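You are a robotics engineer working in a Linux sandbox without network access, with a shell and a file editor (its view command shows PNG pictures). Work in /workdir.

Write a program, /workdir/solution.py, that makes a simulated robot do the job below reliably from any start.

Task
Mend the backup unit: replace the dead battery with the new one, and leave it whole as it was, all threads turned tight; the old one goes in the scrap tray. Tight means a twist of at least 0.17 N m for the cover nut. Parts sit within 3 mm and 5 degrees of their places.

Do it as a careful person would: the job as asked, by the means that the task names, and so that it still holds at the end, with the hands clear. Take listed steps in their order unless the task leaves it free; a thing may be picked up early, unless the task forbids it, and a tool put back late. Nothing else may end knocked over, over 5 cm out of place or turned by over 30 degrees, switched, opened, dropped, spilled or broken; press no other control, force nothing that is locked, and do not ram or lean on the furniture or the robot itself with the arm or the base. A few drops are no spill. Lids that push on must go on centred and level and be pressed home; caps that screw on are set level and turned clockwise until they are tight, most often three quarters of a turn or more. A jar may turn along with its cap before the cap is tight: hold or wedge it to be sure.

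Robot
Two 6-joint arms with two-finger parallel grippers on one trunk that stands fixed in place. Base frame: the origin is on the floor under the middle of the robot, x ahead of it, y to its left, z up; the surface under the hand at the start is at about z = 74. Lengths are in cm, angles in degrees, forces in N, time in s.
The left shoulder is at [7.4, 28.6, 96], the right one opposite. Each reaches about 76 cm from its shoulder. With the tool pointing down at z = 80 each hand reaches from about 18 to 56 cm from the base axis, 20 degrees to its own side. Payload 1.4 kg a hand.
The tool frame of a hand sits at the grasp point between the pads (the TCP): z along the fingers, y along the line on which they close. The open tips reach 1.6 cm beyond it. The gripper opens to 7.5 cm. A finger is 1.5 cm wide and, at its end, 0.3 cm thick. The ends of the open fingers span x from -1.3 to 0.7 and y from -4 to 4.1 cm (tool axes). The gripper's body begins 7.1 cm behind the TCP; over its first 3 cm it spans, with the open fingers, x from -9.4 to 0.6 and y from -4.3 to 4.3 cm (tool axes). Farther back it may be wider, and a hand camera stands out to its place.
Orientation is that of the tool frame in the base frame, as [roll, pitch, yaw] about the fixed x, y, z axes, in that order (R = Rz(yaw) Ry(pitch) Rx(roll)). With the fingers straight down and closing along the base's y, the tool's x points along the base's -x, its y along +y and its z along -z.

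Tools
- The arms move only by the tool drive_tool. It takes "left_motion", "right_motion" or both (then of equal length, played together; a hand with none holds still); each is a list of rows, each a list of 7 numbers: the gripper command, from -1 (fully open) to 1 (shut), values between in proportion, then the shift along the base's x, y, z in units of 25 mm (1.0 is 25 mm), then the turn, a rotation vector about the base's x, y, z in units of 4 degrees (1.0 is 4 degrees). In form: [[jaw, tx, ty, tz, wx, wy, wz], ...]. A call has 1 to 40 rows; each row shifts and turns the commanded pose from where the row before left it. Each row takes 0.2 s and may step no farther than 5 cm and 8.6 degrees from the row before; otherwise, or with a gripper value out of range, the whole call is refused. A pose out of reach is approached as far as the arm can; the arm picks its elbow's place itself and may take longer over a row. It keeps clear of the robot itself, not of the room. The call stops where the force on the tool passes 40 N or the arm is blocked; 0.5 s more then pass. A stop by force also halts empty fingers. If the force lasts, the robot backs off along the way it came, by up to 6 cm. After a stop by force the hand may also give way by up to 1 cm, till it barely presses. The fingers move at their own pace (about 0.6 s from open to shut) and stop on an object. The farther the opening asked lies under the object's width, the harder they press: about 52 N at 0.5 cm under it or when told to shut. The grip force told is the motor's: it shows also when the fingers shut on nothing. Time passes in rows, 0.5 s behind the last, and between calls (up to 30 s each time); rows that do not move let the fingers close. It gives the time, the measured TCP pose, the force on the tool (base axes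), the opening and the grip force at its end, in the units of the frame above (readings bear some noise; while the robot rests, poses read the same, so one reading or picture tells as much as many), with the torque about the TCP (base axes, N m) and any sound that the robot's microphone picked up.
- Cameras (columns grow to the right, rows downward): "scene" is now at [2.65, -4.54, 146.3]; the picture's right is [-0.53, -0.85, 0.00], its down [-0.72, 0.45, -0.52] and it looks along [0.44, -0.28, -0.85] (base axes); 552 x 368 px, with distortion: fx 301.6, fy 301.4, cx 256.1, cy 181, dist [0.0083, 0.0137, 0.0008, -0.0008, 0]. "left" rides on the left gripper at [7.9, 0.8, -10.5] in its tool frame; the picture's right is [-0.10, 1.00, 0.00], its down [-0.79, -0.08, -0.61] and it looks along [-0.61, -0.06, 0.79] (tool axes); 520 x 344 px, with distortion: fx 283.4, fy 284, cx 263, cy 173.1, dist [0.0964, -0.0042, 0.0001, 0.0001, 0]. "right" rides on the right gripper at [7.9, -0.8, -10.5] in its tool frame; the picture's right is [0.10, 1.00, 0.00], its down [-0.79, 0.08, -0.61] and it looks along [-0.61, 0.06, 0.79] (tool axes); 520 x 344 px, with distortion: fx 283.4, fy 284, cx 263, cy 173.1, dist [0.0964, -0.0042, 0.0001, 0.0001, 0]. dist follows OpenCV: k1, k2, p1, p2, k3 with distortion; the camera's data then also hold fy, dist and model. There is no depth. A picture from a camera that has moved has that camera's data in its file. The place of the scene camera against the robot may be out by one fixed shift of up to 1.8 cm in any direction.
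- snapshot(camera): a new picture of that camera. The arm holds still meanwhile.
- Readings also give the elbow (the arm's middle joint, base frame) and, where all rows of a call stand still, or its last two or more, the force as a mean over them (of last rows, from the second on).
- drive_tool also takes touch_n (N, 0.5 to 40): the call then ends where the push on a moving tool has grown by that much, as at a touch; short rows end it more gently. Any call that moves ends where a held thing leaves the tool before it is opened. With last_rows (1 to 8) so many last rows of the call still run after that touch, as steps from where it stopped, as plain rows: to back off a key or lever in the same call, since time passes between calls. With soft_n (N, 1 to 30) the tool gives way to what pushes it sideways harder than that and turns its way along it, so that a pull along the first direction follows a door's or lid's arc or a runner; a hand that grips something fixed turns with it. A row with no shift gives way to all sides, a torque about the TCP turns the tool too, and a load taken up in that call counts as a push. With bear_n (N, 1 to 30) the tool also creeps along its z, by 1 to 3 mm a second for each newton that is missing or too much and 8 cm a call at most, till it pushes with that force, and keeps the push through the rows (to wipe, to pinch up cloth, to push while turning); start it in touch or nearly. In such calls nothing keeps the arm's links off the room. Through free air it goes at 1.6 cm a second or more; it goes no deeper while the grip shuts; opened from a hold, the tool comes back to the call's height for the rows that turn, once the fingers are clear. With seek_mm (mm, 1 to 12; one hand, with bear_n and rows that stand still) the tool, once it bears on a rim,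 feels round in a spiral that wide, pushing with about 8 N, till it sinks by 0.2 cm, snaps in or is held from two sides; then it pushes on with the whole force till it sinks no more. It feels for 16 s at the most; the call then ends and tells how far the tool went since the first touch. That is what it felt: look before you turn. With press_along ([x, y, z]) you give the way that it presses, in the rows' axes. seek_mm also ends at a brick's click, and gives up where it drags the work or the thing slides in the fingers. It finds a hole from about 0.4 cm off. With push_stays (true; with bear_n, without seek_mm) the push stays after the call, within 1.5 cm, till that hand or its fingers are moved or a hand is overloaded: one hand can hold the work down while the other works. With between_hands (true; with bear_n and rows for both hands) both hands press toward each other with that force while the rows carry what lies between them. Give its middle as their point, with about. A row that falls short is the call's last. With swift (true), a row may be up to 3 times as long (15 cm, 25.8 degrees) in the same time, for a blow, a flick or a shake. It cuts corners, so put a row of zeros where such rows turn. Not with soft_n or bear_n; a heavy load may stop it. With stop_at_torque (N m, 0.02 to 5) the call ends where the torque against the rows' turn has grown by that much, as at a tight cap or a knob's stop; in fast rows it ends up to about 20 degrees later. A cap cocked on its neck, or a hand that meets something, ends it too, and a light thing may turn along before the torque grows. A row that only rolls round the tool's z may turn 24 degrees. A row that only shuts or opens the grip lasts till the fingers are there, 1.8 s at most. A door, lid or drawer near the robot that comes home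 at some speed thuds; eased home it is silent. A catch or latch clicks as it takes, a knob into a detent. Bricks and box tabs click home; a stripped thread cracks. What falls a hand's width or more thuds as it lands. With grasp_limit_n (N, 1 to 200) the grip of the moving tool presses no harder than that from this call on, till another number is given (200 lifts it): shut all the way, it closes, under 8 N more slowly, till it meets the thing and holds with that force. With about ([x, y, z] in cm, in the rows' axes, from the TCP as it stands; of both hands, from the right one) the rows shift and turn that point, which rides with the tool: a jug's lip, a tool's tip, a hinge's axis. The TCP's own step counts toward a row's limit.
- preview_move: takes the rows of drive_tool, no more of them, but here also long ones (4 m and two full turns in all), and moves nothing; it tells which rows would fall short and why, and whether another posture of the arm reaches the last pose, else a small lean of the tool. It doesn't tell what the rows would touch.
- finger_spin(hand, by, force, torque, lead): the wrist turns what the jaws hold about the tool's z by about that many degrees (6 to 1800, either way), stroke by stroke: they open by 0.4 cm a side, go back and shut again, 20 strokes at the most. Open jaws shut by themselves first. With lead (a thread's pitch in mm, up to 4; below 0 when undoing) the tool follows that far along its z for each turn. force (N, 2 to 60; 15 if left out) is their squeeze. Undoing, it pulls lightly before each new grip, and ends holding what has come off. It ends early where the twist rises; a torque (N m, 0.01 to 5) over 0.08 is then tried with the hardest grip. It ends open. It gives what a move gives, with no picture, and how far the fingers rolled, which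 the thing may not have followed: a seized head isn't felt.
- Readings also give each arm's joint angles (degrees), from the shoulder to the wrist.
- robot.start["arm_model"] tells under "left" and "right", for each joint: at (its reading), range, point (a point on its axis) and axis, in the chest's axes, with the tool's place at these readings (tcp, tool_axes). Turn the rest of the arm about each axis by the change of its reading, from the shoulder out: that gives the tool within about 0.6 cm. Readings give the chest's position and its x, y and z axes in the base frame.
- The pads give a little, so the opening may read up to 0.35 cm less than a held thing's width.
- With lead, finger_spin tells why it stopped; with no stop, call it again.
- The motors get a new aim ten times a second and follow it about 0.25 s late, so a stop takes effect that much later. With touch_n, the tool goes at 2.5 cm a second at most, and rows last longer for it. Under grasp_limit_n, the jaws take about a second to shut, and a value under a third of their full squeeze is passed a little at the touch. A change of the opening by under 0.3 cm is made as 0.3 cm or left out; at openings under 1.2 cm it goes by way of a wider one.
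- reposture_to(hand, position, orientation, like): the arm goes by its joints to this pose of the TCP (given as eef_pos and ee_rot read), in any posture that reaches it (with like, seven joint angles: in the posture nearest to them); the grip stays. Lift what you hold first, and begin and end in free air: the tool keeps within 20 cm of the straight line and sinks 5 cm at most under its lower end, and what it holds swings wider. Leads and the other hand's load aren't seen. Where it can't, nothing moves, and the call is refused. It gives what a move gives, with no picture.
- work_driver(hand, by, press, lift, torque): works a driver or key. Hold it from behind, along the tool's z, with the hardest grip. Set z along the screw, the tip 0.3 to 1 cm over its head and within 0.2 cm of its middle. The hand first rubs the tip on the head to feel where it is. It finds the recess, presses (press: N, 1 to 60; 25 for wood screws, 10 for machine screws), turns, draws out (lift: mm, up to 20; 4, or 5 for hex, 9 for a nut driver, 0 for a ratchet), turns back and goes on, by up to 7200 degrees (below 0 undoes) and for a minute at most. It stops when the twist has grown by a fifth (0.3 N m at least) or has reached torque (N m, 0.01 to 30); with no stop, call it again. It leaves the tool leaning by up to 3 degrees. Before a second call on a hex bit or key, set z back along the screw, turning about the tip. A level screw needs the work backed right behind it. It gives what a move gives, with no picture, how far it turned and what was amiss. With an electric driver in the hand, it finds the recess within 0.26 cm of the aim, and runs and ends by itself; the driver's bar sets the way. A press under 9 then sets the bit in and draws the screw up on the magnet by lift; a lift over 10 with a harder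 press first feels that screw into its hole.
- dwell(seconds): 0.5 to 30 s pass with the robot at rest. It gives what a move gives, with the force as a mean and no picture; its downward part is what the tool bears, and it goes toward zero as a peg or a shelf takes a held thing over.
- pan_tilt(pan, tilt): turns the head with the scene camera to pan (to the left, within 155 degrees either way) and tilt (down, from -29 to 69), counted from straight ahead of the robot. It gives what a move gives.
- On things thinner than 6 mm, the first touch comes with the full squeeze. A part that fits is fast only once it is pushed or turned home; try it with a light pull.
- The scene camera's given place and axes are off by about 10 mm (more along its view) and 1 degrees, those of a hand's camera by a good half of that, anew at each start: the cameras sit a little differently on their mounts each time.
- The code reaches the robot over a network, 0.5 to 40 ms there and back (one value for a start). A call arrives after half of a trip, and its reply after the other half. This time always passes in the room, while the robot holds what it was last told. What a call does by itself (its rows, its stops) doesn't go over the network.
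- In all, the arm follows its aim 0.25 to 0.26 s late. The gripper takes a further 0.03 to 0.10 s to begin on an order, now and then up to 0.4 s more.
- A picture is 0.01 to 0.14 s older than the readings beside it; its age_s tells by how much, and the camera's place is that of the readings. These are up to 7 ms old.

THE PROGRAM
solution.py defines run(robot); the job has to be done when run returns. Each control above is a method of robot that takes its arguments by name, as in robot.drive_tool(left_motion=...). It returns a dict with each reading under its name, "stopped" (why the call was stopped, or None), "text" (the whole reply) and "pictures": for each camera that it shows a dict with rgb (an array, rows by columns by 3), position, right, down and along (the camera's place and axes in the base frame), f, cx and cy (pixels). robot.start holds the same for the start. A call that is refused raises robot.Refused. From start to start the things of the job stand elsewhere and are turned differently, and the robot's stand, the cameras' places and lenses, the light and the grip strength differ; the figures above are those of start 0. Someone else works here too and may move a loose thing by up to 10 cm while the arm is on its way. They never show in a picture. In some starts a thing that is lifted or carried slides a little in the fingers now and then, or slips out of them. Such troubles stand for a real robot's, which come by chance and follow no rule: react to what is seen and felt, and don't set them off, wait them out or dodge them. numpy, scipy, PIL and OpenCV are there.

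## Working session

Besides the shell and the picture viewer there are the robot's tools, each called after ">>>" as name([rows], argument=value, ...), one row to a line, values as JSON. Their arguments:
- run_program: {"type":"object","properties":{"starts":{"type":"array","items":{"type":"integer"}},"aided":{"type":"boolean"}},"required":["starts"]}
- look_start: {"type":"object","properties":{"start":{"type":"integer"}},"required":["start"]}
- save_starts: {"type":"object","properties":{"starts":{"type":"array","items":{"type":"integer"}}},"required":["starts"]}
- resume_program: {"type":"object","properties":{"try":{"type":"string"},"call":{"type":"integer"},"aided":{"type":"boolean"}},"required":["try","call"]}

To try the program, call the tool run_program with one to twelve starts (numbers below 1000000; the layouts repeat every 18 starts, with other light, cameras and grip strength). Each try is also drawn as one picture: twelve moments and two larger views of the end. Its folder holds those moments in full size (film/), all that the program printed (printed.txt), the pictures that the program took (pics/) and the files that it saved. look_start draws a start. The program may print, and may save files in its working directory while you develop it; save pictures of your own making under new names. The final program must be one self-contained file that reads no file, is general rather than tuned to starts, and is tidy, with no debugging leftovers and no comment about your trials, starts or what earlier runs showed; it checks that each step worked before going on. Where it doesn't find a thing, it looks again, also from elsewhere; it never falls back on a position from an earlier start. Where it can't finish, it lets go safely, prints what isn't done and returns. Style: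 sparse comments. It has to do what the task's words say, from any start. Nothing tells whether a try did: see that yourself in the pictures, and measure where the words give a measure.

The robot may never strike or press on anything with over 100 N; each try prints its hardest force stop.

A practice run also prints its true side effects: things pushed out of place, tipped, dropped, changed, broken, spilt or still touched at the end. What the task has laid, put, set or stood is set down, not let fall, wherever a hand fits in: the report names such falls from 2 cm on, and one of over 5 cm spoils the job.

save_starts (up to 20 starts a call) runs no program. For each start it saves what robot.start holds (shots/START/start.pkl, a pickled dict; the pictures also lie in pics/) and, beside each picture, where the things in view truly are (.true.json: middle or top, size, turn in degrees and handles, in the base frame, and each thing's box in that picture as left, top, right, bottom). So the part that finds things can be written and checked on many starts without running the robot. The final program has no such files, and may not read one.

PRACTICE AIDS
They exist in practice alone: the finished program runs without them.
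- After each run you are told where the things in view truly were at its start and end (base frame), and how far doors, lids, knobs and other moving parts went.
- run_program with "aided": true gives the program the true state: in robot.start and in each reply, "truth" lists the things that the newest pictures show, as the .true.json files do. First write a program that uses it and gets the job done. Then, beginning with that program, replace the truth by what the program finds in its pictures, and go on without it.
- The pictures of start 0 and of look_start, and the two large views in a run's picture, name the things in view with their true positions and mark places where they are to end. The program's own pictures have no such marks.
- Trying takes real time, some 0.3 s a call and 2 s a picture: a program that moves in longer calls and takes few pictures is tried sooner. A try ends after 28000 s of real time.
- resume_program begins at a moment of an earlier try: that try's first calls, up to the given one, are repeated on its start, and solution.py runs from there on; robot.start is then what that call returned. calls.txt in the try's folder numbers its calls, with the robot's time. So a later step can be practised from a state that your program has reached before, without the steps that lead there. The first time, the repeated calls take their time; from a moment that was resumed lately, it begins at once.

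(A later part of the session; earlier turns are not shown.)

```bash
cd /workdir && cat src/c_vision.py && cat src/e_ground.py
```

```text
# ---------------------------------------------------------------- shapes and their outlines

class Shape:
    """Coloured boxes and upright cylinders, with sample points along their edges."""

    def __init__(self, origin=(0, 0, 0), step=0.3):
        self.origin, self.step = np.array(origin, float), step
        self.boxes, self.cylinders = np.zeros((0, 9), 'f4'), np.zeros((0, 8), 'f4')
        self.edges = np.zeros((0, 11))  # point, direction, outward, rounding, weight

    def _edge(self, a, b, outward, rounding, weight, step):
        n = max(1, round(norm(b - a) / (step or self.step)))
        rows = [[*(a + u * (b - a)), *unit(b - a), *outward, rounding, weight] for u in (np.arange(n) + 0.5) / n]
        self.edges = np.vstack([self.edges, rows])

    def box(self, x, y, z, colour, rounding=0.0, weight=1.0, step=None):
        low, high = np.sort([x, y, z]).T - self.origin
        self.boxes = np.vstack([self.boxes, [*low, *high, *colour]]).astype('f4')
        thin = high - low < 0.05
        for k, si, sj in itertools.product(range(3), (-1, 1), (-1, 1)):
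            i, j = (k + 1) % 3, (k + 2) % 3
            if not weight or thin[k] or (thin[i] and si < 0) or (thin[j] and sj < 0):
                continue
            outward = np.zeros(3)
            outward[i], outward[j] = si, sj
            a = (low + high) / 2 + outward * ((high - low) / 2 - rounding)
            b = a.copy()
            a[k], b[k] = low[k] + rounding, high[k] - rounding
            self._edge(a, b, outward, rounding, weight, step)
        return self

    def cylinder(self, x, y, radius, z, colour, weight=1.0, step=None):
        low, high = np.array([[x, y, z[0]], [x, y, z[1]]]) - self.origin
        self.cylinders = np.vstack([self.cylinders, [*low[:2], radius, low[2], high[2], *colour]]).astype('f4')
        if weight:
            tall = z[1] - z[0] > 0.05
            spokes = rz(np.linspace(0, 360, max(10, int(6.3 * radius / (step or self.step))), False))
            for centre in (low, high) if tall else (high,):
                rows = [[*(centre + radius * R[:, 0]), *R[:, 1], *R[:, 0], 0, weight] for R in spokes]
                self.edges = np.vstack([self.edges, rows])
            for a, b in ((low, high), (high, low)) if tall else ():
                self._edge(a, b, np.zeros(3), radius, weight, step)
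        return self

    def plus(self, other, shift):
        both = Shape()
        both.boxes = np.vstack([self.boxes, other.boxes + [*shift, *shift, 0, 0, 0]]).astype('f4')
        both.cylinders = np.vstack([self.cylinders,
                                    other.cylinders + [*shift[:2], 0, shift[2], shift[2], 0, 0, 0]]).astype('f4')
        both.edges = np.vstack([self.edges, other.edges + [*shift, *np.zeros(8)]])
        return both

    def blocks(self):
        """The eight corners of a box round each piece."""
        bounds = [b[:6].reshape(2, 3).T for b in self.boxes]
        bounds += [[(x - r, x + r), (y - r, y + r), (z0, z1)] for x, y, r, z0, z1 in self.cylinders[:, :5]]
        return np.array([list(itertools.product(*b)) for b in bounds], float)

    def cast(self, eye, rays):
        """Depth, colour and face number of what each ray meets first."""
        rays, eye = np.where(np.abs(rays) < 1e-7, 1e-7, rays).astype('f4'), eye.astype('f4')
        B, C = self.boxes, self.cylinders
        ends = [((B[:, i] - eye[i]) / rays[:, i, None], (B[:, 3 + i] - eye[i]) / rays[:, i, None]) for i in range(3)]
        near = np.array([np.minimum(*e) for e in ends])
        box_in, box_out = near.max(0), np.min([np.maximum(*e) for e in ends], 0)
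        dx, dy = eye[0] - C[:, 0], eye[1] - C[:, 1]
        a, b = (rays[:, :2] ** 2).sum(1)[:, None], rays[:, :1] * dx + rays[:, 1:2] * dy
        root = np.sqrt(np.maximum(b * b - a * (dx * dx + dy * dy - C[:, 2] ** 2), 0))
        z0, z1 = (C[:, 3] - eye[2]) / rays[:, 2:], (C[:, 4] - eye[2]) / rays[:, 2:]
        wall, cap = (-b - root) / a, np.minimum(z0, z1)
        enter = np.hstack([box_in, np.maximum(wall, cap)])
        leave = np.hstack([box_out, np.minimum((root - b) / a, np.maximum(z0, z1))])
        enter[(enter >= leave) | (enter < 0)] = np.inf
        rows, first = np.arange(len(rays)), enter.argmin(1)
        depth = enter[rows, first]
        axis = np.hstack([(near[1] == box_in) + 2 * (near[2] == box_in), 2 * (cap > wall)])[rows, first].clip(0, 2)
        colour = np.vstack([B[:, 6:], C[:, 5:]])[first] * np.where(axis == 2, 1, 0.7)[:, None]
        colour[np.isinf(depth)] = np.nan
        return depth, colour, np.where(np.isinf(depth), -1, 3 * first + axis)


def cast(scene, rays):
    """Casts rays from the origin on a list of (shape, pose); faces of the first shape are under 3000."""
    depth, colour, face = np.full(len(rays), 1e4), np.full((len(rays), 3), np.nan), np.full(len(rays), -1)
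    for i, (shape, T) in enumerate(scene):
        d, c, f = shape.cast(inv(T)[:3, 3], rays @ T[:3, :3])
        m = d < depth
        depth[m], colour[m], face[m] = d[m], c[m], f[m] + 3000 * i
    return depth, colour, face


def sample(image, uv):
    uv = uv.astype('f4')
    return cv2.remap(image, uv[..., 0], uv[..., 1], cv2.INTER_LINEAR, borderMode=cv2.BORDER_REPLICATE)


class Outline:
    """Edge points of a shape, with their direction, outward normal and the colour step across them."""

    def __init__(self, points, along, outward, step, weight):
        self.points, self.along, self.outward, self.step, self.weight = points, along, outward, step, weight
        self.known = np.abs(step).sum(1) > 0


class Match:
    def __init__(self, T, fit, count):
        self.T, self.fit, self.count = T, fit, count


class View:
    """A picture and the pose of its camera. Public methods take poses in the base frame."""

    def __init__(self, picture):
        self.picture = picture
        self.camera = pose(np.array([picture['right'], picture['down'], picture['along']]).T, picture['position'])
        rgb = picture['rgb'].astype('f4')
        self.smooth, self.log = cv2.GaussianBlur(rgb, (0, 0), 0.7), np.log(rgb + 15)
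        self.hidden = np.zeros(rgb.shape[:2], bool)

    def project(self, P):
        p = self.picture
        z = np.maximum(P[..., 2], 1e-3)
        x, y = np.clip(P[..., 0] / z, -2, 2), np.clip(P[..., 1] / z, -2, 2)
        k1, k2, p1, p2, k3 = p['dist']
        r = np.minimum(x * x + y * y, 4)
        g = 1 + r * (k1 + r * (k2 + r * k3))
        return np.stack([(x * g + 2 * p1 * x * y + p2 * (r + 2 * x * x)) * p['f'] + p['cx'],
                         (y * g + p1 * (r + 2 * y * y) + 2 * p2 * x * y) * p['fy'] + p['cy']], -1)

    def shows(self, uv):
        rows, columns = self.hidden.shape
        u, v = np.moveaxis(np.round(uv).astype(int), -1, 0)
        inside = (u > 3) & (u < columns - 4) & (v > 3) & (v < rows - 4)
        return inside & ~self.hidden[v.clip(0, rows - 1), u.clip(0, columns - 1)]

    def _outline(self, scene, frame):
        shape, T = scene[0]
        E, R = shape.edges, T[:3, :3]
        P, along, outward = apply(T, E[:, :3]), E[:, 3:6] @ R.T, E[:, 6:9] @ R.T
        N = unit(np.cross(P, along))
        facing = (N * outward).sum(1)
        N[facing < 0] *= -1
        corner, rim = np.abs(E[:, 6:9]).sum(1) > 1.9, np.abs(facing) >= 0.999
        P = P + np.where((corner & ~rim)[:, None], unit(outward), N) * E[:, 9:10]
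        seen = (P[:, 2] > 2) & self.shows(self.project(P)) & (np.abs((unit(P) * along).sum(1)) < 0.97)
        P, N, E, blunt = P[seen], N[seen], E[seen], (corner & rim)[seen]
        distance = norm(P)
        offset = N * (0.7 * distance / self.picture['f'] + 0.45 * E[:, 9] * blunt)[:, None]
        (d0, c0, f0), (d1, c1, f1) = cast(scene, unit(P - offset)), cast(scene, unit(P + offset))
        room = 0.25 + E[:, 9] + 0.008 * distance
        own = np.where(d0 < d1, f0, f1) < 3000
        keep = (f0 != f1) & (np.abs(np.minimum(d0, d1) - distance) < room)
        keep &= own | (np.abs(np.maximum(d0, d1) - distance) < room)
        keep &= (f0 % 3 != f1 % 3) | (np.abs(d0 - d1) > 0.3) | (c0 != c1).any(1)
        step = c1 - c0
        for inner, outer, sign in ((c0, c1, 1), (c1, c0, -1)):
            hue, open_air = inner - inner.mean(1, keepdims=True), np.isnan(outer[:, 0])
            step[open_air & (inner.max(1) < 90)] = 60 * sign
            vivid = open_air & (hue.max(1) > 40)
            step[vivid] = -sign * hue[vivid]
        step = np.nan_to_num(step)
        faint = norm(step) < 25
        step[faint] = 0
        weight = E[:, 10] * np.where(faint, 0.4, 1)
        along, R = E[keep, 3:6] @ R.T, frame[:3, :3]
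        return Outline(apply(inv(frame), P[keep]), along @ R, N[keep] @ R, unit(step[keep]), weight[keep])

    def _normals(self, outline, T):
        uv = self.project(apply(T, outline.points))
        t = unit(self.project(apply(T, outline.points + 0.02 * outline.along)) - uv)
        n = np.c_[-t[:, 1], t[:, 0]]
        out = self.project(apply(T, outline.points + 0.02 * outline.outward)) - uv
        return uv, n * np.sign((out * n).sum(1))[:, None]

    def _edges(self, outline, T, reach):
        """The picture's edge next to each outline point, its normal and how sure it is."""
        uv, n = self._normals(outline, T)
        s = np.arange(-reach - 0.5, reach + 0.75, 0.5)
        across = uv[:, None] + s[None, :, None] * n[:, None]
        values = sum(sample(self.smooth, across + k * (n[:, None, ::-1] * [1, -1])) for k in (-1, 0, 1)) / 3
        g, s = values[:, 2:] - values[:, :-2], s[1:-1]
        g = np.where(outline.known[:, None], (g * outline.step[:, None]).sum(2), norm(g))
        peak = np.pad((g[:, 1:-1] >= g[:, :-2]) & (g[:, 1:-1] > g[:, 2:]), ((0, 0), (1, 1)))
        score = peak * np.sqrt(np.maximum(g, 0)) * np.exp(-(s / reach) ** 2)
        rows, j = np.arange(len(g)), score.argmax(1).clip(1, len(s) - 2)
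        a, b, c = g[rows, j - 1], g[rows, j], g[rows, j + 1]
        at = s[j] + 0.5 * np.clip((a - c) / np.minimum(2 * (a - 2 * b + c), -1e-6), -1, 1)
        return uv + at[:, None] * n, n, outline.weight * (score.max(1) > 0) * np.clip((b - 2) / 10, 0, 1)

    def _gradients(self, outline, T, n):
        """How far each outline point moves along n in the picture for a small twist of T."""
        P = apply(T, outline.points)
        uv = self.project(P)
        G = np.stack([((self.project(P + 1e-3 * e) - uv) * n).sum(1) * 1e3 for e in T[:3, :3].T], 1)
        return uv, np.c_[G, np.radians(np.cross(outline.points, G))]

    def _scores(self, outline, Ts, width):
        """How well each of the poses Ts puts the outline on colour steps of the expected kind."""
        image = cv2.GaussianBlur(np.sqrt(self.smooth + 10), (0, 0), width / 2)
        k = np.linspace(0, len(outline.points) - 1, min(160, len(outline.points))).astype(int)
        n, uv = self._normals(outline, Ts[0])[1][k], self.project(apply(Ts, outline.points[k]))
        step = sample(image, uv + width * n) - sample(image, uv - width * n)
        g = np.where(outline.known[k], (step * outline.step[k]).sum(2), 0.5 * norm(step))
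        return (np.tanh(g / 2.5) * self.shows(uv)) @ outline.weight[k] / outline.weight[k].sum()

    def _anneal(self, outline_at, prior, spread):
        """Promising poses round the prior, drawn at random and judged in ever sharper pictures."""
        random = np.random.default_rng(0)
        X = np.vstack([np.zeros(6), 1.3 * spread * random.normal(size=(1500, 6))])
        outline = outline_at(prior)
        if len(outline.points) < 8:
            return []
        J = self._gradients(outline, prior, self._normals(outline, prior)[1])[1] * spread
        H, found = J.T @ J / len(J), []
        for width in np.geomspace(np.clip(np.sqrt(np.trace(H)) / 3, 2.5, 11), 1.2, 6):
            score = self._scores(outline, prior @ twist(X), width) - 0.003 * ((X / spread) ** 2).sum(1)
            X = X[np.argsort(-score)[:25]]
            found.append(prior @ twist(X[0]))
            outline = max(outline_at(found[-1]), outline, key=lambda o: len(o.points) >= 8)
            scatter = np.linalg.inv(H / (0.45 * width) ** 2 + 4 * np.eye(6))
            X = np.vstack([X, np.repeat(X, 24, 0) + spread * random.multivariate_normal(np.zeros(6), scatter, 600)])
        return found[1::2]

    def _refine(self, outline_at, T, prior, spread, reaches):
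        W = np.diag(1 / np.array([*spread, 0.2]) ** 2)
        for i, reach in enumerate(reaches):
            if i in (0, len(reaches) - 2):
                outline = outline_at(T)
            if len(outline.points) < 8:
                return Match(T, 0, 0)
            at, n, sure = self._edges(outline, T, reach)
            dark, bleed = np.sign(outline.step.sum(1)), 0
            for _ in range(3):
                uv, J = self._gradients(outline, T, n)
                J, r = np.c_[J, dark], ((at - uv) * n).sum(1)
                w = sure / (1 + ((r - bleed * dark) / (0.25 * reach)) ** 2) ** 2
                x = np.linalg.solve(J.T @ (J * w[:, None]) + W, J.T @ (w * r) - W @ [*untwist(inv(prior) @ T), 0])
                T, bleed = T @ twist(x), x[6]
        match = Match(T, sure @ (np.abs(r - bleed * dark) < 1) / outline.weight.sum(), len(r))
        match.marks, match.r, match.sure = (uv, w > .3 * outline.weight), r - bleed * dark, sure  #DEV
        return match

    def track(self, shape, T, spread, others=(), frame=None):
        """Fits the shape's pose near T. The spread is that of shifts and turns in the frame."""
        to_camera, spread = inv(self.camera), np.array(spread, float)
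        frame = T if frame is None else frame
        prior, inner = to_camera @ frame, inv(frame) @ T
        others = [(s, to_camera @ U) for s, U in others]

        def outline_at(U):
            return self._outline([(shape, U @ inner)] + others, U)

        def merit(match):
            return match.fit * min(1, match.count / 40) - 0.004 * ((untwist(inv(prior) @ match.T) / spread) ** 2).sum()

        starts = [prior, *self._anneal(outline_at, prior, spread)]
        match = max((self._refine(outline_at, start, prior, spread, (5, 3, 2, 2)) for start in starts), key=merit)
        match.T = self.camera @ match.T @ inner
        self.marks = getattr(self, 'marks', []) + [getattr(match, 'marks', ([], []))]  #DEV
        return match

    def flat(self, xs, ys, z):
        """The picture's log colours on a level grid, and where it has any."""
        x, y = np.meshgrid(xs, ys, indexing='ij')
        uv = self.project(apply(inv(self.camera), np.stack([x, y, 0 * x + z], -1)))
        return sample(self.log, uv), self.shows(uv)

    def likeness(self, shape, T, others=()):
        """How well the colours in the picture agree with those of the shape, 1 at best."""
        to_camera = inv(self.camera)
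        P = apply(to_camera @ T, shape.blocks().reshape(-1, 3))
        P = P[:, :2] / np.maximum(P[:, 2:], 1)
        low, high = np.maximum(P.min(0), -1), np.minimum(P.max(0), 1)
        x, y = np.meshgrid(*np.linspace(low - 0.12 * (high - low), high + 0.12 * (high - low), 60).T)
        rays = unit(np.stack([x, y, 0 * x + 1], -1))
        _, colour, face = cast([(s, to_camera @ U) for s, U in [(shape, T), *others]], rays.reshape(-1, 3))
        uv = self.project(rays)
        use = cv2.dilate(((face >= 0) & (face < 3000)).reshape(60, 60).astype('u1'), np.ones((9, 9))) > 0
        use &= self.shows(uv)
        if use.sum() < 200:
            return 0.0
        a, b = expected(colour).reshape(60, 60, 3)[use], sample(self.log, uv)[use]
        a, b = a - a.mean(0), b - b.mean(0)
        return 2 * (a * b).sum() / ((a * a).sum() + (b * b).sum() + 1e-6)

    def search(self, shape, centre, radius, rest=np.eye(4), yaws=range(0, 360, 8), avoid=()):
        """Looks for the shape lying on the table within radius of centre; gives pose and likeness."""
        corners = apply(rest, shape.blocks().reshape(-1, 3))
        half = 1.15 * norm(corners[:, :2]).max() + 0.5
        cell, top = max(half / 32, radius / 220), TABLE + np.percentile(corners[:, 2], 70)
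        small, large = (np.arange(-n, n + 1) * cell for n in (int(half / cell), int((half + radius) / cell)))
        image, shown = self.flat(centre[0] + large, centre[1] + large, top)
        if shown.sum() < 50:
            return None, 0.0
        image = np.where(shown[..., None], image - np.median(image[shown], 0), 0).astype('f4')
        x, y = combos(small, small)
        eye = self.camera[:3, 3]
        rays = unit(np.c_[x + centre[0], y + centre[1], 0 * x + top] - eye)
        best, best_yaw = -1, 0
        for yaw in yaws:
            colour = cast([(shape, pose(p=-eye) @ standing(*centre[:2], yaw) @ rest)], rays)[1]
            colour = colour.reshape(len(small), len(small), 3)
            use = cv2.dilate(np.isfinite(colour[..., 0]).astype('f4'), np.ones((7, 7)))
            a = cv2.GaussianBlur(expected(colour), (0, 0), 0.7)
            a = (a - a[use > 0].mean(0)) * use[..., None]
            sums = [cv2.matchTemplate(c, use, cv2.TM_CCORR) for c in (*cv2.split(image), (image ** 2).sum(2))]
            variance = sums[3] - sum(s * s for s in sums[:3]) / use.sum()
            score = 2 * cv2.matchTemplate(image, a, cv2.TM_CCORR) / (variance + (a * a).sum())
            best, best_yaw = np.maximum(best, score), np.where(score > best, yaw, best_yaw)
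        found, offsets = [], (np.indices(best.shape).transpose(1, 2, 0) - len(best) // 2) * cell
        for place in avoid:
            best[norm(centre[:2] + offsets - place[:2]) < 2.5] = -1
        best[norm(offsets) > radius] = -1
        for _ in range(3):
            i, j = np.unravel_index(best.argmax(), best.shape)
            place = centre[:2] + offsets[i, j]
            cv2.circle(best, (int(j), int(i)), len(small) // 3, -1, -1)
            for yaw in (best_yaw[i, j], best_yaw[i, j] + 180):
                match = self.track(shape, standing(*place, yaw) @ rest, (2 * cell, 2 * cell, 0.5, 1, 1, 5))
                found.append((match.T, self.likeness(shape, match.T) * min(1, 0.5 + match.fit)))
        return max(found, key=lambda f: f[1])

    def fit_fingers(self, width, given):
        """The tool's pose in the camera, from the outline of the fingers."""
        steps = np.arange(-1.75, 1.8, 0.25)
        Ts = np.concatenate([[given], given @ pose(p=np.transpose(combos(steps, steps, steps)))])
        start = Ts[self._scores(finger_outline(width, given), Ts, 4).argmax()]
        return self._refine(lambda T: finger_outline(width, T), start, given, (3, 3, 3, 1.2, 1.2, 1.2),
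                            (10, 8, 6, 4, 3, 2, 2))

    def hide(self, solids):
        """Marks what lies behind these convex sets of points as not shown."""
        mask = np.zeros(self.hidden.shape, 'u1')
        for points in solids:
            uv = self.project(apply(inv(self.camera), points))
            cv2.fillConvexPoly(mask, cv2.convexHull(np.round(uv).astype('i4')), 1)
        self.hidden |= mask > 0

    def filled(self, other):
        """This view with its hidden parts taken from another picture of the same camera."""
        view = View({**self.picture, 'rgb': np.where(self.hidden[..., None], other.picture['rgb'], self.picture['rgb'])})
        view.camera, view.hidden = self.camera, self.hidden & other.hidden
        return view

    def hide_fingers(self, width, mount):
        mask = np.zeros(self.hidden.shape, 'u1')
        patches = [[[0.6, -6.5, -6.25], [0.6, 0, -6.25], [0.6, 6.5, -6.25], [0, 5, -9.5], [0, -5, -9.5]]]
        for side in (-1, 1):
            v, y = finger(side, width), side * width / 2
            patches += [[*v, [-7, y, -6]], [*v[3:8], [0.6, y, -6.5]]]
        for patch in patches:
            cv2.fillPoly(mask, [np.round(self.project(apply(mount, patch))).astype('i4')], 1)
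        self.hidden = cv2.dilate(mask, np.ones((7, 7), 'u1')) > 0


def expected(colour):
    return np.log(np.where(np.isnan(colour), [120, 140, 125], colour) + 15).astype('f4')


def finger(side, width):
    profile = np.array([[-5.72, 0.275, -4.22], [-1.755, 0.005, 0.15], [-0.49, 0.005, 1.56], [0.535, 0.015, 1.575],
                        [0.6, 0.265, 1.595], [0.61, 0.76, -1.165], [0.64, 2.325, -4.995], [0.7, 2.55, -6.4],
                        [0.3, 2.6, -7.3], [-3, 2.6, -7.3]])
    return (profile + [0, width / 2, 0]) * [1, side, 1]


def finger_outline(width, mount):
    eye, rows = inv(mount)[:3, 3], []
    for side in (-1, 1):
        v = finger(side, width)
        for i, (n, a, b) in enumerate([(14, 0.25, 1), (12, 0, 1), (5, 0, 1), (2, 0, 1), (12, 0, 1), (18, 0, 0.85)]):
            if i >= 3 or eye[1] * side < width / 2 - 0.3:
                along = unit(v[i + 1] - v[i])
                for u in a + (b - a) * (np.arange(n) + 0.5) / n:
                    p = v[i] + u * (v[i + 1] - v[i])
                    rows.append([p, along, -side * unit(np.cross(p - eye, along)), unit(np.ones(3))])
    return Outline(*np.swapaxes(rows, 0, 1), np.ones(len(rows)))


# ---------------------------------------------------------------- the ground and what stands on it

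CELL = 0.5
XS, YS = np.arange(0, 115, CELL), np.arange(-85, 85, CELL)
SURFACE_TINTS = [((-0.21, -0.14), 0.08), ((0.04, -0.07), 0.06), ((0.21, -0.39), 0.085)]  # log red, blue over green


def cells(P):
    return (np.round((P[..., 0] - XS[0]) / CELL).astype(int).clip(0, len(XS) - 1),
            np.round((P[..., 1] - YS[0]) / CELL).astype(int).clip(0, len(YS) - 1))


def paint(layer, points, value):
    cv2.fillConvexPoly(layer, cv2.convexHull(np.transpose(cells(points)[::-1]).astype('i4')), float(value))


def grown(layer, radius):
    size = 2 * round(radius / CELL) + 1
    return cv2.dilate(layer, cv2.getStructuringElement(cv2.MORPH_ELLIPSE, (size, size)))


def depth_in(mask):
    return cv2.distanceTransform(mask.astype('u1'), cv2.DIST_L2, 5) * CELL


def heights(placed):
    layer = np.zeros((len(XS), len(YS)), 'f4')
    for corners in sorted((b for shape, T in placed for b in apply(T, shape.blocks())), key=lambda b: b[:, 2].max()):
        paint(layer, corners, corners[:, 2].max() - TABLE)
    return layer


def closed(mask, radius):
    return depth_in(depth_in(~mask) <= radius) > radius


def bare_ground(view, placed):
    """Where the picture shows bare table top, and how high the unknown things behind it may be."""
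    def covered(points):
        eye, layer = view.camera[:3, 3], np.zeros(shown.shape, 'u1')
        for P in points:
            paint(layer, np.vstack([P[P[:, 2] < TABLE + 12], eye + (P - eye) * (eye[2] - TABLE) / (eye[2] - P[:, 2:])]), 1)
        return grown(layer, 1.5) > 0

    colour, shown = view.flat(XS, YS, TABLE)
    colour = cv2.GaussianBlur(colour, (0, 0), 0.8)
    known = covered([apply(T, shape.blocks().reshape(-1, 3)) for shape, T in placed])
    plain = (norm(np.dstack(np.gradient(colour, axis=(0, 1)))) < 0.08) & shown & ~known
    tint = cv2.GaussianBlur(colour[..., ::2] - colour[..., 1:2], (0, 0), 1.5)

    def surfaces(cast):
        mat, bench, wood = (plain & (norm(tint - cast - t) < spread) for t, spread in SURFACE_TINTS)
        return mat, bench & (colour[..., 1] > np.percentile(colour[shown, 1], 95) - 0.5), wood

    steps = np.arange(-0.1, 0.11, 0.025)
    mat, bench, wood = max(map(surfaces, np.transpose(combos(steps, steps))),
                           key=lambda s: 2 * s[0].sum() + s[1].sum() + s[2].sum())
    # Paper looks like the bench: keep only wide stretches, and keep off the rim of what lies behind them.
    bench, wood = (~closed(~(closed(m, 1.1) | known), 3.4) for m in (bench, wood))
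    bare = closed(mat | bench | wood | known, 2.1)
    labels = cv2.connectedComponents(bare.astype('u1'))[1]
    bare &= np.isin(labels, labels[known])
    if (bare & ~known).sum() * CELL ** 2 < 500:
        raise Trouble('the bench is not seen')
    grid = np.stack(np.meshgrid(XS, YS, indexing='ij'), -1)
    behind = np.any([bare[cells(grid * k)] for k in np.arange(0.3, 0.95, 0.02)], 0)
    clutter = behind & shown & ~bare
    clutter |= bench & ~known & (depth_in(depth_in(clutter) < 3) < 6.5)
    return bare & ~clutter, np.minimum(1.4 * depth_in(clutter), 27)


def hand_points():
    """Points on the outside of the gripper's body, the camera and the wrist, in tool axes."""
    body = np.transpose(combos(np.linspace(-9.4, 0.6, 6), np.linspace(-4.3, 4.3, 5), (-7.1, -10)))
    camera = np.transpose(combos((6.3, 7.9, 9.5), (-2.2, 0, 2.2), (-10, -13)))
    bracket = np.transpose(combos((2, 4), (-1.5, 1.5), (-12,)))
    angle, z = combos(np.radians(range(0, 360, 45)), (-14, -18, -22, -26))
    return np.vstack([body, camera, bracket, np.c_[4.5 * np.cos(angle) - 4.4, 4.5 * np.sin(angle), z]])


def finger_points(width):
    return np.array([a + u * (b - a) for side in (-1, 1) for v in [finger(side, width)]
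                     for a, b in zip(v[:6], v[1:7]) for u in (0, 0.35, 0.7)])


def hand_with_fingers(width):
    return np.vstack([HAND, finger_points(width)])


def clearance(layer, T, points):
    """Least height of the points, carried by each pose T, over the layer."""
    P = apply(T.astype('f4'), points)
    return (P[..., 2] - TABLE - layer[cells(P)]).min(-1)


HAND = hand_points()
```

```bash
cd /workdir && cat tmp/c3.py && echo ------- && cat tmp/c1.py && echo ------ && cat tmp/r5.py && echo ----- && cat dev/lay.py && cat tmp/mv.py && cat tmp/t6.py
```

```text
exec(open('c2.py').read().split('for key,S')[0])
for key,S in D.items():
    side=1 if key[2]=='left' else -1; S=[s for s in S if not s['load']]
    if len(S)<6: continue
    U0=standing(*S[0]['truth']['centre'][:2],S[0]['truth']['yaw'])
    for s in S: s['tau']=tau(side,s['raw'])
    for model in('ob','obh','obhg','obhr','obhgr','obhgt','obhs'):
        def res(x):
            o=[]
            for s in S:
                dq=x[:6]+('g' in model)*s['tau']*np.array([0,x[7]/100,x[8]/100,x[9]/10,x[10]/10,x[11]/10])+('h' in model)*s['head']*x[12:18]+('s' in model)*x[18:24]*(s['raw']-[0,40,80,40,90,0])/50
                c=pose(p=shoulder(side))
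                T=c@twist(x[30:36]*np.repeat([1,'r' in model],3))@inv(c)@fk(side,s['raw']+dq)@twist(x[24:30]*('t' in model))
                U=standing(*s['truth']['centre'][:2],yaw_of(U0)+x[6])
                o.append(gap(T,U@inv(s['T'])))
            return np.array(o)
        f=lambda x:np.r_[(res(x)/np.repeat([.1,.25],3)).ravel(),x[:6]/5,x[6]/.3,x[7:12]/.5,x[12:18]/.2,x[18:30]/.5,x[30:]/1.5]
        x=least_squares(f,np.zeros(36),loss='soft_l1',f_scale=2).x
        print(key[1],len(S),model,'rms',np.sqrt((res(x)**2).mean(0)),x[:6].round(1),*[c+str(x[a:b]) for c,a,b in(('b',30,33),('r',33,36),('g',7,11),('h',12,18),('s',18,24),('t',24,30)) if c in model and (c!='h' or len(model)==3)])
    print('  tips err mean',np.mean([gap(fk(side,s['raw']),standing(*s['truth']['centre'][:2],yaw_of(U0)+x[6])@inv(s['T'])) for s in S],0))
-------
from mv import *
from lay import LAY
class J_(Bench):
    def __init__(s):
        s.case,s.tray=Thing('backup unit',CASE),Thing('scrap tray',TRAY)
        s.nuts=[make_nut(f'{side} nut',stud) for side,stud in zip(('left','right'),STUDS)]
        s.cover,s.bar,s.bridge=make_cover(),make_bar(),make_bridge(); s.dead,s.new=make_battery('dead battery',DEAD),make_battery('new battery',NEW)
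        s.things=[s.case,s.tray,*s.nuts,s.cover,s.bar,s.bridge,s.dead,s.new]; s.by={t.name:t for t in s.things}
B=J_()
def setup(t):
    for th in B.things: th.inside=th.name in t['inside']
    th=B.by[t['thing']]
    return (CLOSED if t['kind']=='cal' else B.shape_of(th)),[(B.by[n].shape,U) for n,U in t['others']]
if __name__=='__main__':
  out={}
  for r,st in((26,4),(26,10),(26,12),(26,1)):
    last={}
    for t in many(f'/workdir/runs/{r:03d}_start{st}/tracks.pkl'):
        if t['thing']=='backup unit' and t['kind'] in('see','cal') and t['fit']>.6: last[t['n']]=t
    for n,t in last.items():
        v=snap(f'{r}:{st}:{n}'); sh,oth=setup(t)
        m=v.track(sh,t['out'],(.3,.3,.3,2,2,2),oth,pose(p=(v.camera@v.e['mount'])[:3,3]))
        tr=[x for x in v.e['truth'] if x['name']=='backup unit case']
        if m.count>140 and m.fit>.6 and tr:
            out.setdefault((r,st,v.e['cam']),[]).append(dict(n=n,raw=v.e['raw'],head=v.e['heading'],T=inv(v.camera@v.e['mount'])@m.T,truth=tr[0],load=any(norm(U[:3,3]-(v.camera@v.e['mount'])[:3,3])<6.9 and 'battery' in nm and nm not in t['inside'] for nm,U in t['others']),kind=t['kind'],count=m.count))
  pickle.dump(out,open('c1.pkl','wb')); print({k:len(v) for k,v in out.items()}); print(tr)
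------
from mv import *
from scipy.optimize import minimize
D=[]
for d in sorted(glob.glob('/workdir/runs/026_*')):
  for name,side in(('left',1),('right',-1)):
    S=[];prev=None
    for (c,h,raw,aim,head,wt,mode,F,lag),m in zip(many(d+'/moves2.pkl'),many(d+'/moves.pkl')):
        if h!=name: continue
        if m[-1] or (d[-2:]=='10' and c>411): break
        if prev is not None:
            J=jacobian(side,raw); moved=(raw-prev[0])*head>0.06
            moved|=(np.abs(raw-prev[0])>.3)|(mode[2]>8)
            old=(m[3]+lag[:,0]-head*lag[:,1])-raw   # what the old filter missed
            S.append(dict(raw=raw,e=aim-raw,head=head,wt=wt,J=J,Ji=np.linalg.inv(J),use=mode[0] and not mode[1] and mode[2]>0 and not(d[-2:]=='12' and 153<=c<=164),moved=moved,far=np.abs(raw-prev[0]).max(),old=old,n=mode[2],reach=norm(apply(fk(side,raw),-WRIST_TO_TCP)[:2]-shoulder(side)[:2])))
        prev=(raw,)
    D.append(S)
F0=np.array([.23,.88,.58,.5,.45,.32])
def run(p,show=False):
    qc,qr,qs,qf,r,rc,s0,f0,b2,k1,k2,qs0=np.exp(p[:8]).tolist()+list(p[8:11])+[np.exp(p[11])]
    nll=0;out=[]
    for S in D:
        x=np.r_[np.zeros(6),F0,np.zeros(6)]; P=np.diag(np.r_[[.15]*3,[.2]*3,f0*F0,[s0]*6]**2)
        for s in S:
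            u=min(s['far']/25,1); P=P+np.diag(np.r_[[qc**2]*3,[qr**2]*3,(qf*F0)**2*u,[qs**2*u+qs0**2]*6])
            k=s['moved']
            if not s['use'] or not k.any(): continue
            g=np.ones(6); g[1]+=b2*(s['reach']-40)/40
            H=np.c_[s['Ji'],np.diag(s['head']*g),np.eye(6)]; 
            sag=s['wt']*np.degrees(s['J'][2])/np.repeat([k1,k2],3)
            y=(s['e']-sag-H@x); R=np.diag((r*(.3+F0))**2)+s['Ji'][:,:3]@s['Ji'][:,:3].T*rc**2
            Sg=(H@P@H.T+R)[np.ix_(k,k)]; z=np.linalg.solve(Sg,y[k]); m2=y[k]@z
            nll+=.5*np.linalg.slogdet(Sg)[1]+(4+k.sum())/2*np.log(1+m2/4)
            out.append([*(s['J']@(y*k))[:3],*(s['J']@(s['old']*k))[:3],s['far'],s['raw'][2],s['wt']])
            K=P@H[k].T@np.linalg.inv(Sg*max(1,m2/12)); x=x+K@y[k]; P=P-K@H[k]@P
    if show:
        o=np.array(out)
        for nm,m in(('far',o[:,6]>12),('mid',(o[:,6]<=12)&(o[:,6]>2)),('near',o[:,6]<=2),('stretched',o[:,7]<50),('load',o[:,8]>1)): print(nm,m.sum(),'new',np.sqrt((o[m,:3]**2).mean(0)),'old',np.sqrt((o[m,3:6]**2).mean(0)))
    return nll
p=np.r_[np.log([.015,.02,.1,.1,.12,.02,.1,.2]),.5,140,17,np.log(.02)]
print(run(p,True))
sc=np.r_[np.ones(9),100,10,1]
r=minimize(lambda v:run(v*sc),p/sc,method='L-BFGS-B',options=dict(maxiter=25)); p=r.x*sc; print(r.fun,np.exp(p[:8]).round(3).tolist(),p[8:11],np.exp(p[11])); run(p,True)
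-----
from base import *
LAY={0:((49.4,-6.7,-157),(31.5,-49.3,148),(14.4,-50.8,-140)),1:((49.9,37.2,-91),(58.3,1.0,-102),(50.8,-18.9,-72)),2:((50.8,20.7,-62),(56.7,1.4,-100),(41.3,-10.6,-83)),
3:((52.1,17.9,-73),(70.9,-13.6,-85),(50.9,-23.6,-93)),4:((41.5,34.4,-62),(56.4,.7,-168),(40.5,-16.5,-88)),5:((49.9,29.5,-61),(70.7,-4.6,-3),(53.2,-22.2,-122)),
6:((55.4,23.2,-117),(71.9,-11.1,-25),(52.9,-24.1,-107)),7:((49.1,10.2,-73),(73.8,11.2,-47),(70.2,-6.9,-34)),8:((53,13.8,-66),(59.2,-5.5,-91),(44.8,-17.2,-86)),
9:((47.5,28.3,-134),(66.1,-9.1,-129),(60.4,-26.3,-84)),10:((53.8,20.4,-148),(59.6,.3,-72),(42.3,-15.9,-84)),11:((42.2,29.3,-112),(54.7,-5,151),(47.3,-23.1,-67)),
12:((48,23.2,-36),(59.6,-4.9,-94),(50.7,-20.4,-96)),13:((50.9,18.8,-74),(68.5,.2,-119),(60,-21.7,-92)),14:((55.3,17.8,-112),(73,-1.5,-92),(63.1,-17.1,-88)),
15:((46.5,18.6,-97),(69.4,9.7,-44),(66.8,-13,-50)),16:((48.7,30.8,-122),(63.7,-7.1,-77),(47.1,-17.4,-99)),17:((52.5,19.7,-72),(71.9,-8.2,147),(53.6,-26.1,-88))}
def P(x,z=74): return pose(Rz(x[2]),[x[0],x[1],z])
import sys,glob; sys.path.insert(0,'/workdir/dev')
from sol import *
def many(f):
    o=[]; f=open(f,'rb')
    while True:
        try: o.append(pickle.load(f))
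        except EOFError: return o
def snap(a):
    r,s,i=map(int,a.split(':')); e=pickle.load(open(f'/workdir/runs/{r:03d}_start{s}/snap{i:03d}.pkl','rb'))
    v=View(e['pic']); v.camera=e['camera']; v.hidden=np.unpackbits(e['hidden'])[:v.hidden.size].reshape(v.hidden.shape)>0; v.e=e
    m=f'/workdir/runs/{r:03d}_start{s}/marks{i:03d}.pkl'
    if os.path.exists(m): v.marks=pickle.load(open(m,'rb'))
    return v
def image(v,sc=1,flip=True,label='',gam=.7):
    im=(255*(v.picture['rgb'][:,:,::-1]/255.)**gam).astype('u1'); im=cv2.resize(im,None,fx=sc,fy=sc,interpolation=cv2.INTER_CUBIC)
    for uv,g in getattr(v,'marks',[]):
        for p,k in zip(uv,g): cv2.circle(im,tuple(np.round((p+.5)*sc-.5).astype(int)),1 if sc>1.4 else 0,(0,255,0) if k else (0,0,255),-1)
    if flip and v.e['cam']!='scene': im=im[::-1,::-1]
    im=np.ascontiguousarray(cv2.resize(im,(int(520*sc),int(344*sc)))); cv2.putText(im,label,(5,16),0,.5,(0,255,255),1); return im
def sheet(ims,cols):
    while len(ims)%cols: ims.append(ims[0]*0)
    cv2.imwrite('/workdir/tmp/a.png',np.vstack([np.hstack(ims[i:i+cols]) for i in range(0,len(ims),cols)]))
if __name__=='__main__':
    sheet([image(snap(a),float(sys.argv[2]),label=a) for a in sys.argv[3:]],int(sys.argv[1]))
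from mv import *
from lay import LAY
class A:
    def __init__(s,n): s.name=n; s.side=1 if n=='left' else -1; s.offset=np.zeros(6)
    room=Arm.room
arms=[A('left'),A('right')]
def view(st):
    if st in (0,1,3,6,7,9,13,16): return snap(f'20:{st}:3')
    if st in (2,5,8,10,11,14,15,17): return View(pickle.load(open(f'/workdir/runs/006_start{st}/snap005.pkl','rb'))['pic'])
def fmt(route):
    o=[]
    for l in route:
        g=l.grip; o.append('%s x%.1f lean%.0f ->(%.0f,%.0f,%.0f) c%.1f'%(l.arm.name[0],g.T[0,3],g.lean,*l.target[:2,3],yaw_of(l.target),l.cost))
    return ' ; '.join(o) or 'NONE'
for st in map(int,sys.argv[1:]):
    v=view(st); U,N,Tr=(standing(*p) for p in LAY[st])
    T,s=v.search(CLOSED,U[:2,3],5); v.camera[:3,3]-=T[:3,3]-U[:3,3]
    bare,cl=bare_ground(v,[(CLOSED,U),(NEW,N),(TRAY,Tr)],[np.array([[x,s*y,z] for x in (14,34) for y in (38,47) for z in (101,125)],float) for s in (1,-1)])
    t=time.time(); print('==',st)
    th=make_battery('n',NEW); th.T=N; th.inside=False
    for k in range(5):
        r=plan_route(arms,Terrain(bare,cl,[(CASE,U),(TRAY,Tr)]),th,(U@th.seat)[None],np.zeros(1),True)
        print('  new',fmt(r),'t%.0f'%(time.time()-t), r and r[0].arm.room(th.T@r[0].grip.T).round())
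        if r: break
        d=plan_drag(arms,Terrain(bare,cl,[(CLOSED,U),(TRAY,Tr),(NEW,th.T)]),Terrain(bare,cl,[(CLOSED,U),(TRAY,Tr)]),th)
        if d is None: print('  no drag'); break
        a,A_,B_,th.T=d; print('  drag',a.name,A_[:3,3],B_[:3,3],ik(a.side,A_).round(),'->',th.T[:2,3],yaw_of(th.T).round())
```

```bash
cd /workdir/tmp && python r5.py 2>&1 | tail -7; grep -n "scrap tray" ../runs/026_start12/log.txt | tail -22; grep -n "see scrap tray" ../runs/026_start{4,10,1}/log.txt
```

```text
-1463.0852379220282
-1916.6769493035295 [0.011, 0.054, 0.005, 0.014, 0.123, 0.057, 0.082, 0.069] [  0.9  146.28  18.16] 0.0037995839313263204
far 245 new [0.22 0.14 1.1 ] old [0.31 0.18 1.1 ]
mid 121 new [0.11 0.08 0.17] old [0.22 0.11 0.28]
near 84 new [0.14 0.06 0.16] old [0.14 0.08 0.17]
stretched 53 new [0.15 0.09 0.16] old [0.2  0.14 0.3 ]
load 48 new [0.42 0.13 2.48] old [0.56 0.19 2.43]
269:323 554 see scrap tray 1.50 fit 0.34 155 like 0.61 [ 2.16 -1.11  1.42  0.06 -1.38  1.57] err [   2.09   -1.7     1.42 -178.88]
270:323 554 TROUBLE the scrap tray is not where it was
273:326 562 spot scrap tray 0.64 (array([ 51.94, -20.34,  73.85]), np.float64(84.0)) err [  1.24   0.06  -0.15 179.95]
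278:328 570 see scrap tray 0.40 fit 0.33 77 like 0.51 [-0.   -0.01 -0.02 -0.04  0.   -0.03] err [  1.24   0.05  -0.02 179.93]
279:328 570 see scrap tray 1.50 fit 0.37 76 like 0.49 [ 0.    0.   -0.06 -0.07  0.   -0.02] err [  1.24   0.06  -0.01 179.93]
280:328 570 TROUBLE the scrap tray is not where it was
283:331 579 spot scrap tray 0.63 (array([ 51.83, -19.42,  73.77]), np.float64(80.0)) err [   1.33   -0.02   -0.23 -179.8 ]
288:333 587 see scrap tray 0.40 fit 0.38 88 like 0.48 [-0.   -0.05 -0.04 -0.05  0.05 -0.09] err [   1.33   -0.07    0.01 -179.89]
289:333 587 see scrap tray 1.50 fit 0.37 88 like 0.47 [-0.13 -0.   -0.12 -0.11  0.11 -0.1 ] err [   1.2    -0.02   -0.07 -179.9 ]
290:333 587 TROUBLE the scrap tray is not where it was
293:336 595 spot scrap tray 0.62 (array([ 51.85, -19.41,  73.77]), np.float64(-100.0)) err [ 1.35 -0.   -0.23 -0.17]
298:338 603 see scrap tray 0.40 fit 0.37 86 like 0.46 [-0.02 -0.08 -0.06 -0.07  0.04  0.03] err [ 1.34 -0.08 -0.01 -0.14]
299:338 603 see scrap tray 1.50 fit 0.38 84 like 0.45 [-0.02 -0.07 -0.11 -0.1   0.07  0.03] err [ 1.33 -0.07 -0.06 -0.13]
300:338 603 TROUBLE the scrap tray is not where it was
303:341 611 spot scrap tray 0.63 (array([ 51.87, -19.41,  73.77]), np.float64(80.0)) err [  1.37  -0.    -0.23 179.87]
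308:343 619 see scrap tray 0.40 fit 0.39 86 like 0.48 [-0.01 -0.06 -0.04 -0.05  0.03  0.12] err [  1.36  -0.06   0.01 179.99]
309:343 619 see scrap tray 1.50 fit 0.40 84 like 0.48 [-0.11 -0.02 -0.13 -0.12  0.1   0.14] err [   1.26   -0.02   -0.08 -179.99]
310:343 619 TROUBLE the scrap tray is not where it was
313:346 628 spot scrap tray 0.62 (array([ 51.87, -19.23,  73.78]), np.float64(79.0)) err [   1.27   -0.03   -0.22 -179.82]
318:348 636 see scrap tray 0.40 fit 0.37 85 like 0.46 [-0.02 -0.04 -0.05 -0.06  0.06  0.03] err [   1.25   -0.06   -0.   -179.79]
319:348 636 see scrap tray 1.50 fit 0.41 88 like 0.44 [ 0.13  0.   -0.13 -0.13  0.09 -0.32] err [  1.4   -0.02  -0.08 179.86]
320:348 636 TROUBLE the scrap tray is not where it was
../runs/026_start4/log.txt:53:38 67 see scrap tray 0.40 fit 0.75 217 like 0.76 [ 0.06 -1.14 -0.24 -0.32  0.49  0.88] err [-0.22 -0.79 -0.19  0.17]
../runs/026_start4/log.txt:215:262 484 see scrap tray 0.40 fit 0.45 138 like 0.82 [ 0.7   0.35  0.59  0.25 -0.18  0.37] err [ 0.46 -0.45  0.59  0.54]
../runs/026_start4/log.txt:216:262 484 see scrap tray 1.50 fit 0.63 144 like 0.85 [ 0.48  0.23  1.04 -1.39  0.2   0.6 ] err [ 0.25 -0.56  1.04  0.78]
../runs/026_start10/log.txt:57:40 69 see scrap tray 0.40 fit 0.71 235 like 0.68 [ 0.33 -0.28  0.4  -0.27  0.55 -0.19] err [  -0.27   -0.06    0.4  -179.63]
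../runs/026_start10/log.txt:213:264 473 see scrap tray 0.40 fit 0.60 109 like 0.75 [-0.52 -0.54  0.56 -0.45 -0.32 -0.42] err [ -0.79  -0.6    0.56 179.95]
../runs/026_start1/log.txt:53:38 63 see scrap tray 0.40 fit 0.70 174 like 0.64 [ 0.54 -0.91  0.36 -0.63  0.47  0.86] err [-0.24 -0.26  0.36  0.64]
```

```bash
cd /workdir/tmp && grep -n -B2 "see scrap tray" ../runs/026_start12/log.txt | grep snap; grep -B2 "see scrap tray" ../runs/026_start4/log.txt | grep snap;  grep -B2 "see scrap tray" ../runs/026_start10/log.txt | grep snap; grep -B2 "see scrap tray" ../runs/026_start1/log.txt | grep snap
```

```text
56-40 70 snap 12 right
266-323 554 snap 46 left
276-328 570 snap 48 left
286-333 587 snap 50 left
296-338 603 snap 52 left
306-343 619 snap 54 left
316-348 636 snap 56 left
38 67 snap 11 right
262 484 snap 39 left
40 69 snap 12 right
264 473 snap 36 left
38 63 snap 11 right
```

```bash
cd /workdir/tmp && python mv.py 2 1.5 26:12:12 26:12:48 26:4:11 26:4:39 26:10:12 26:10:36
```

```text
(no output)
```

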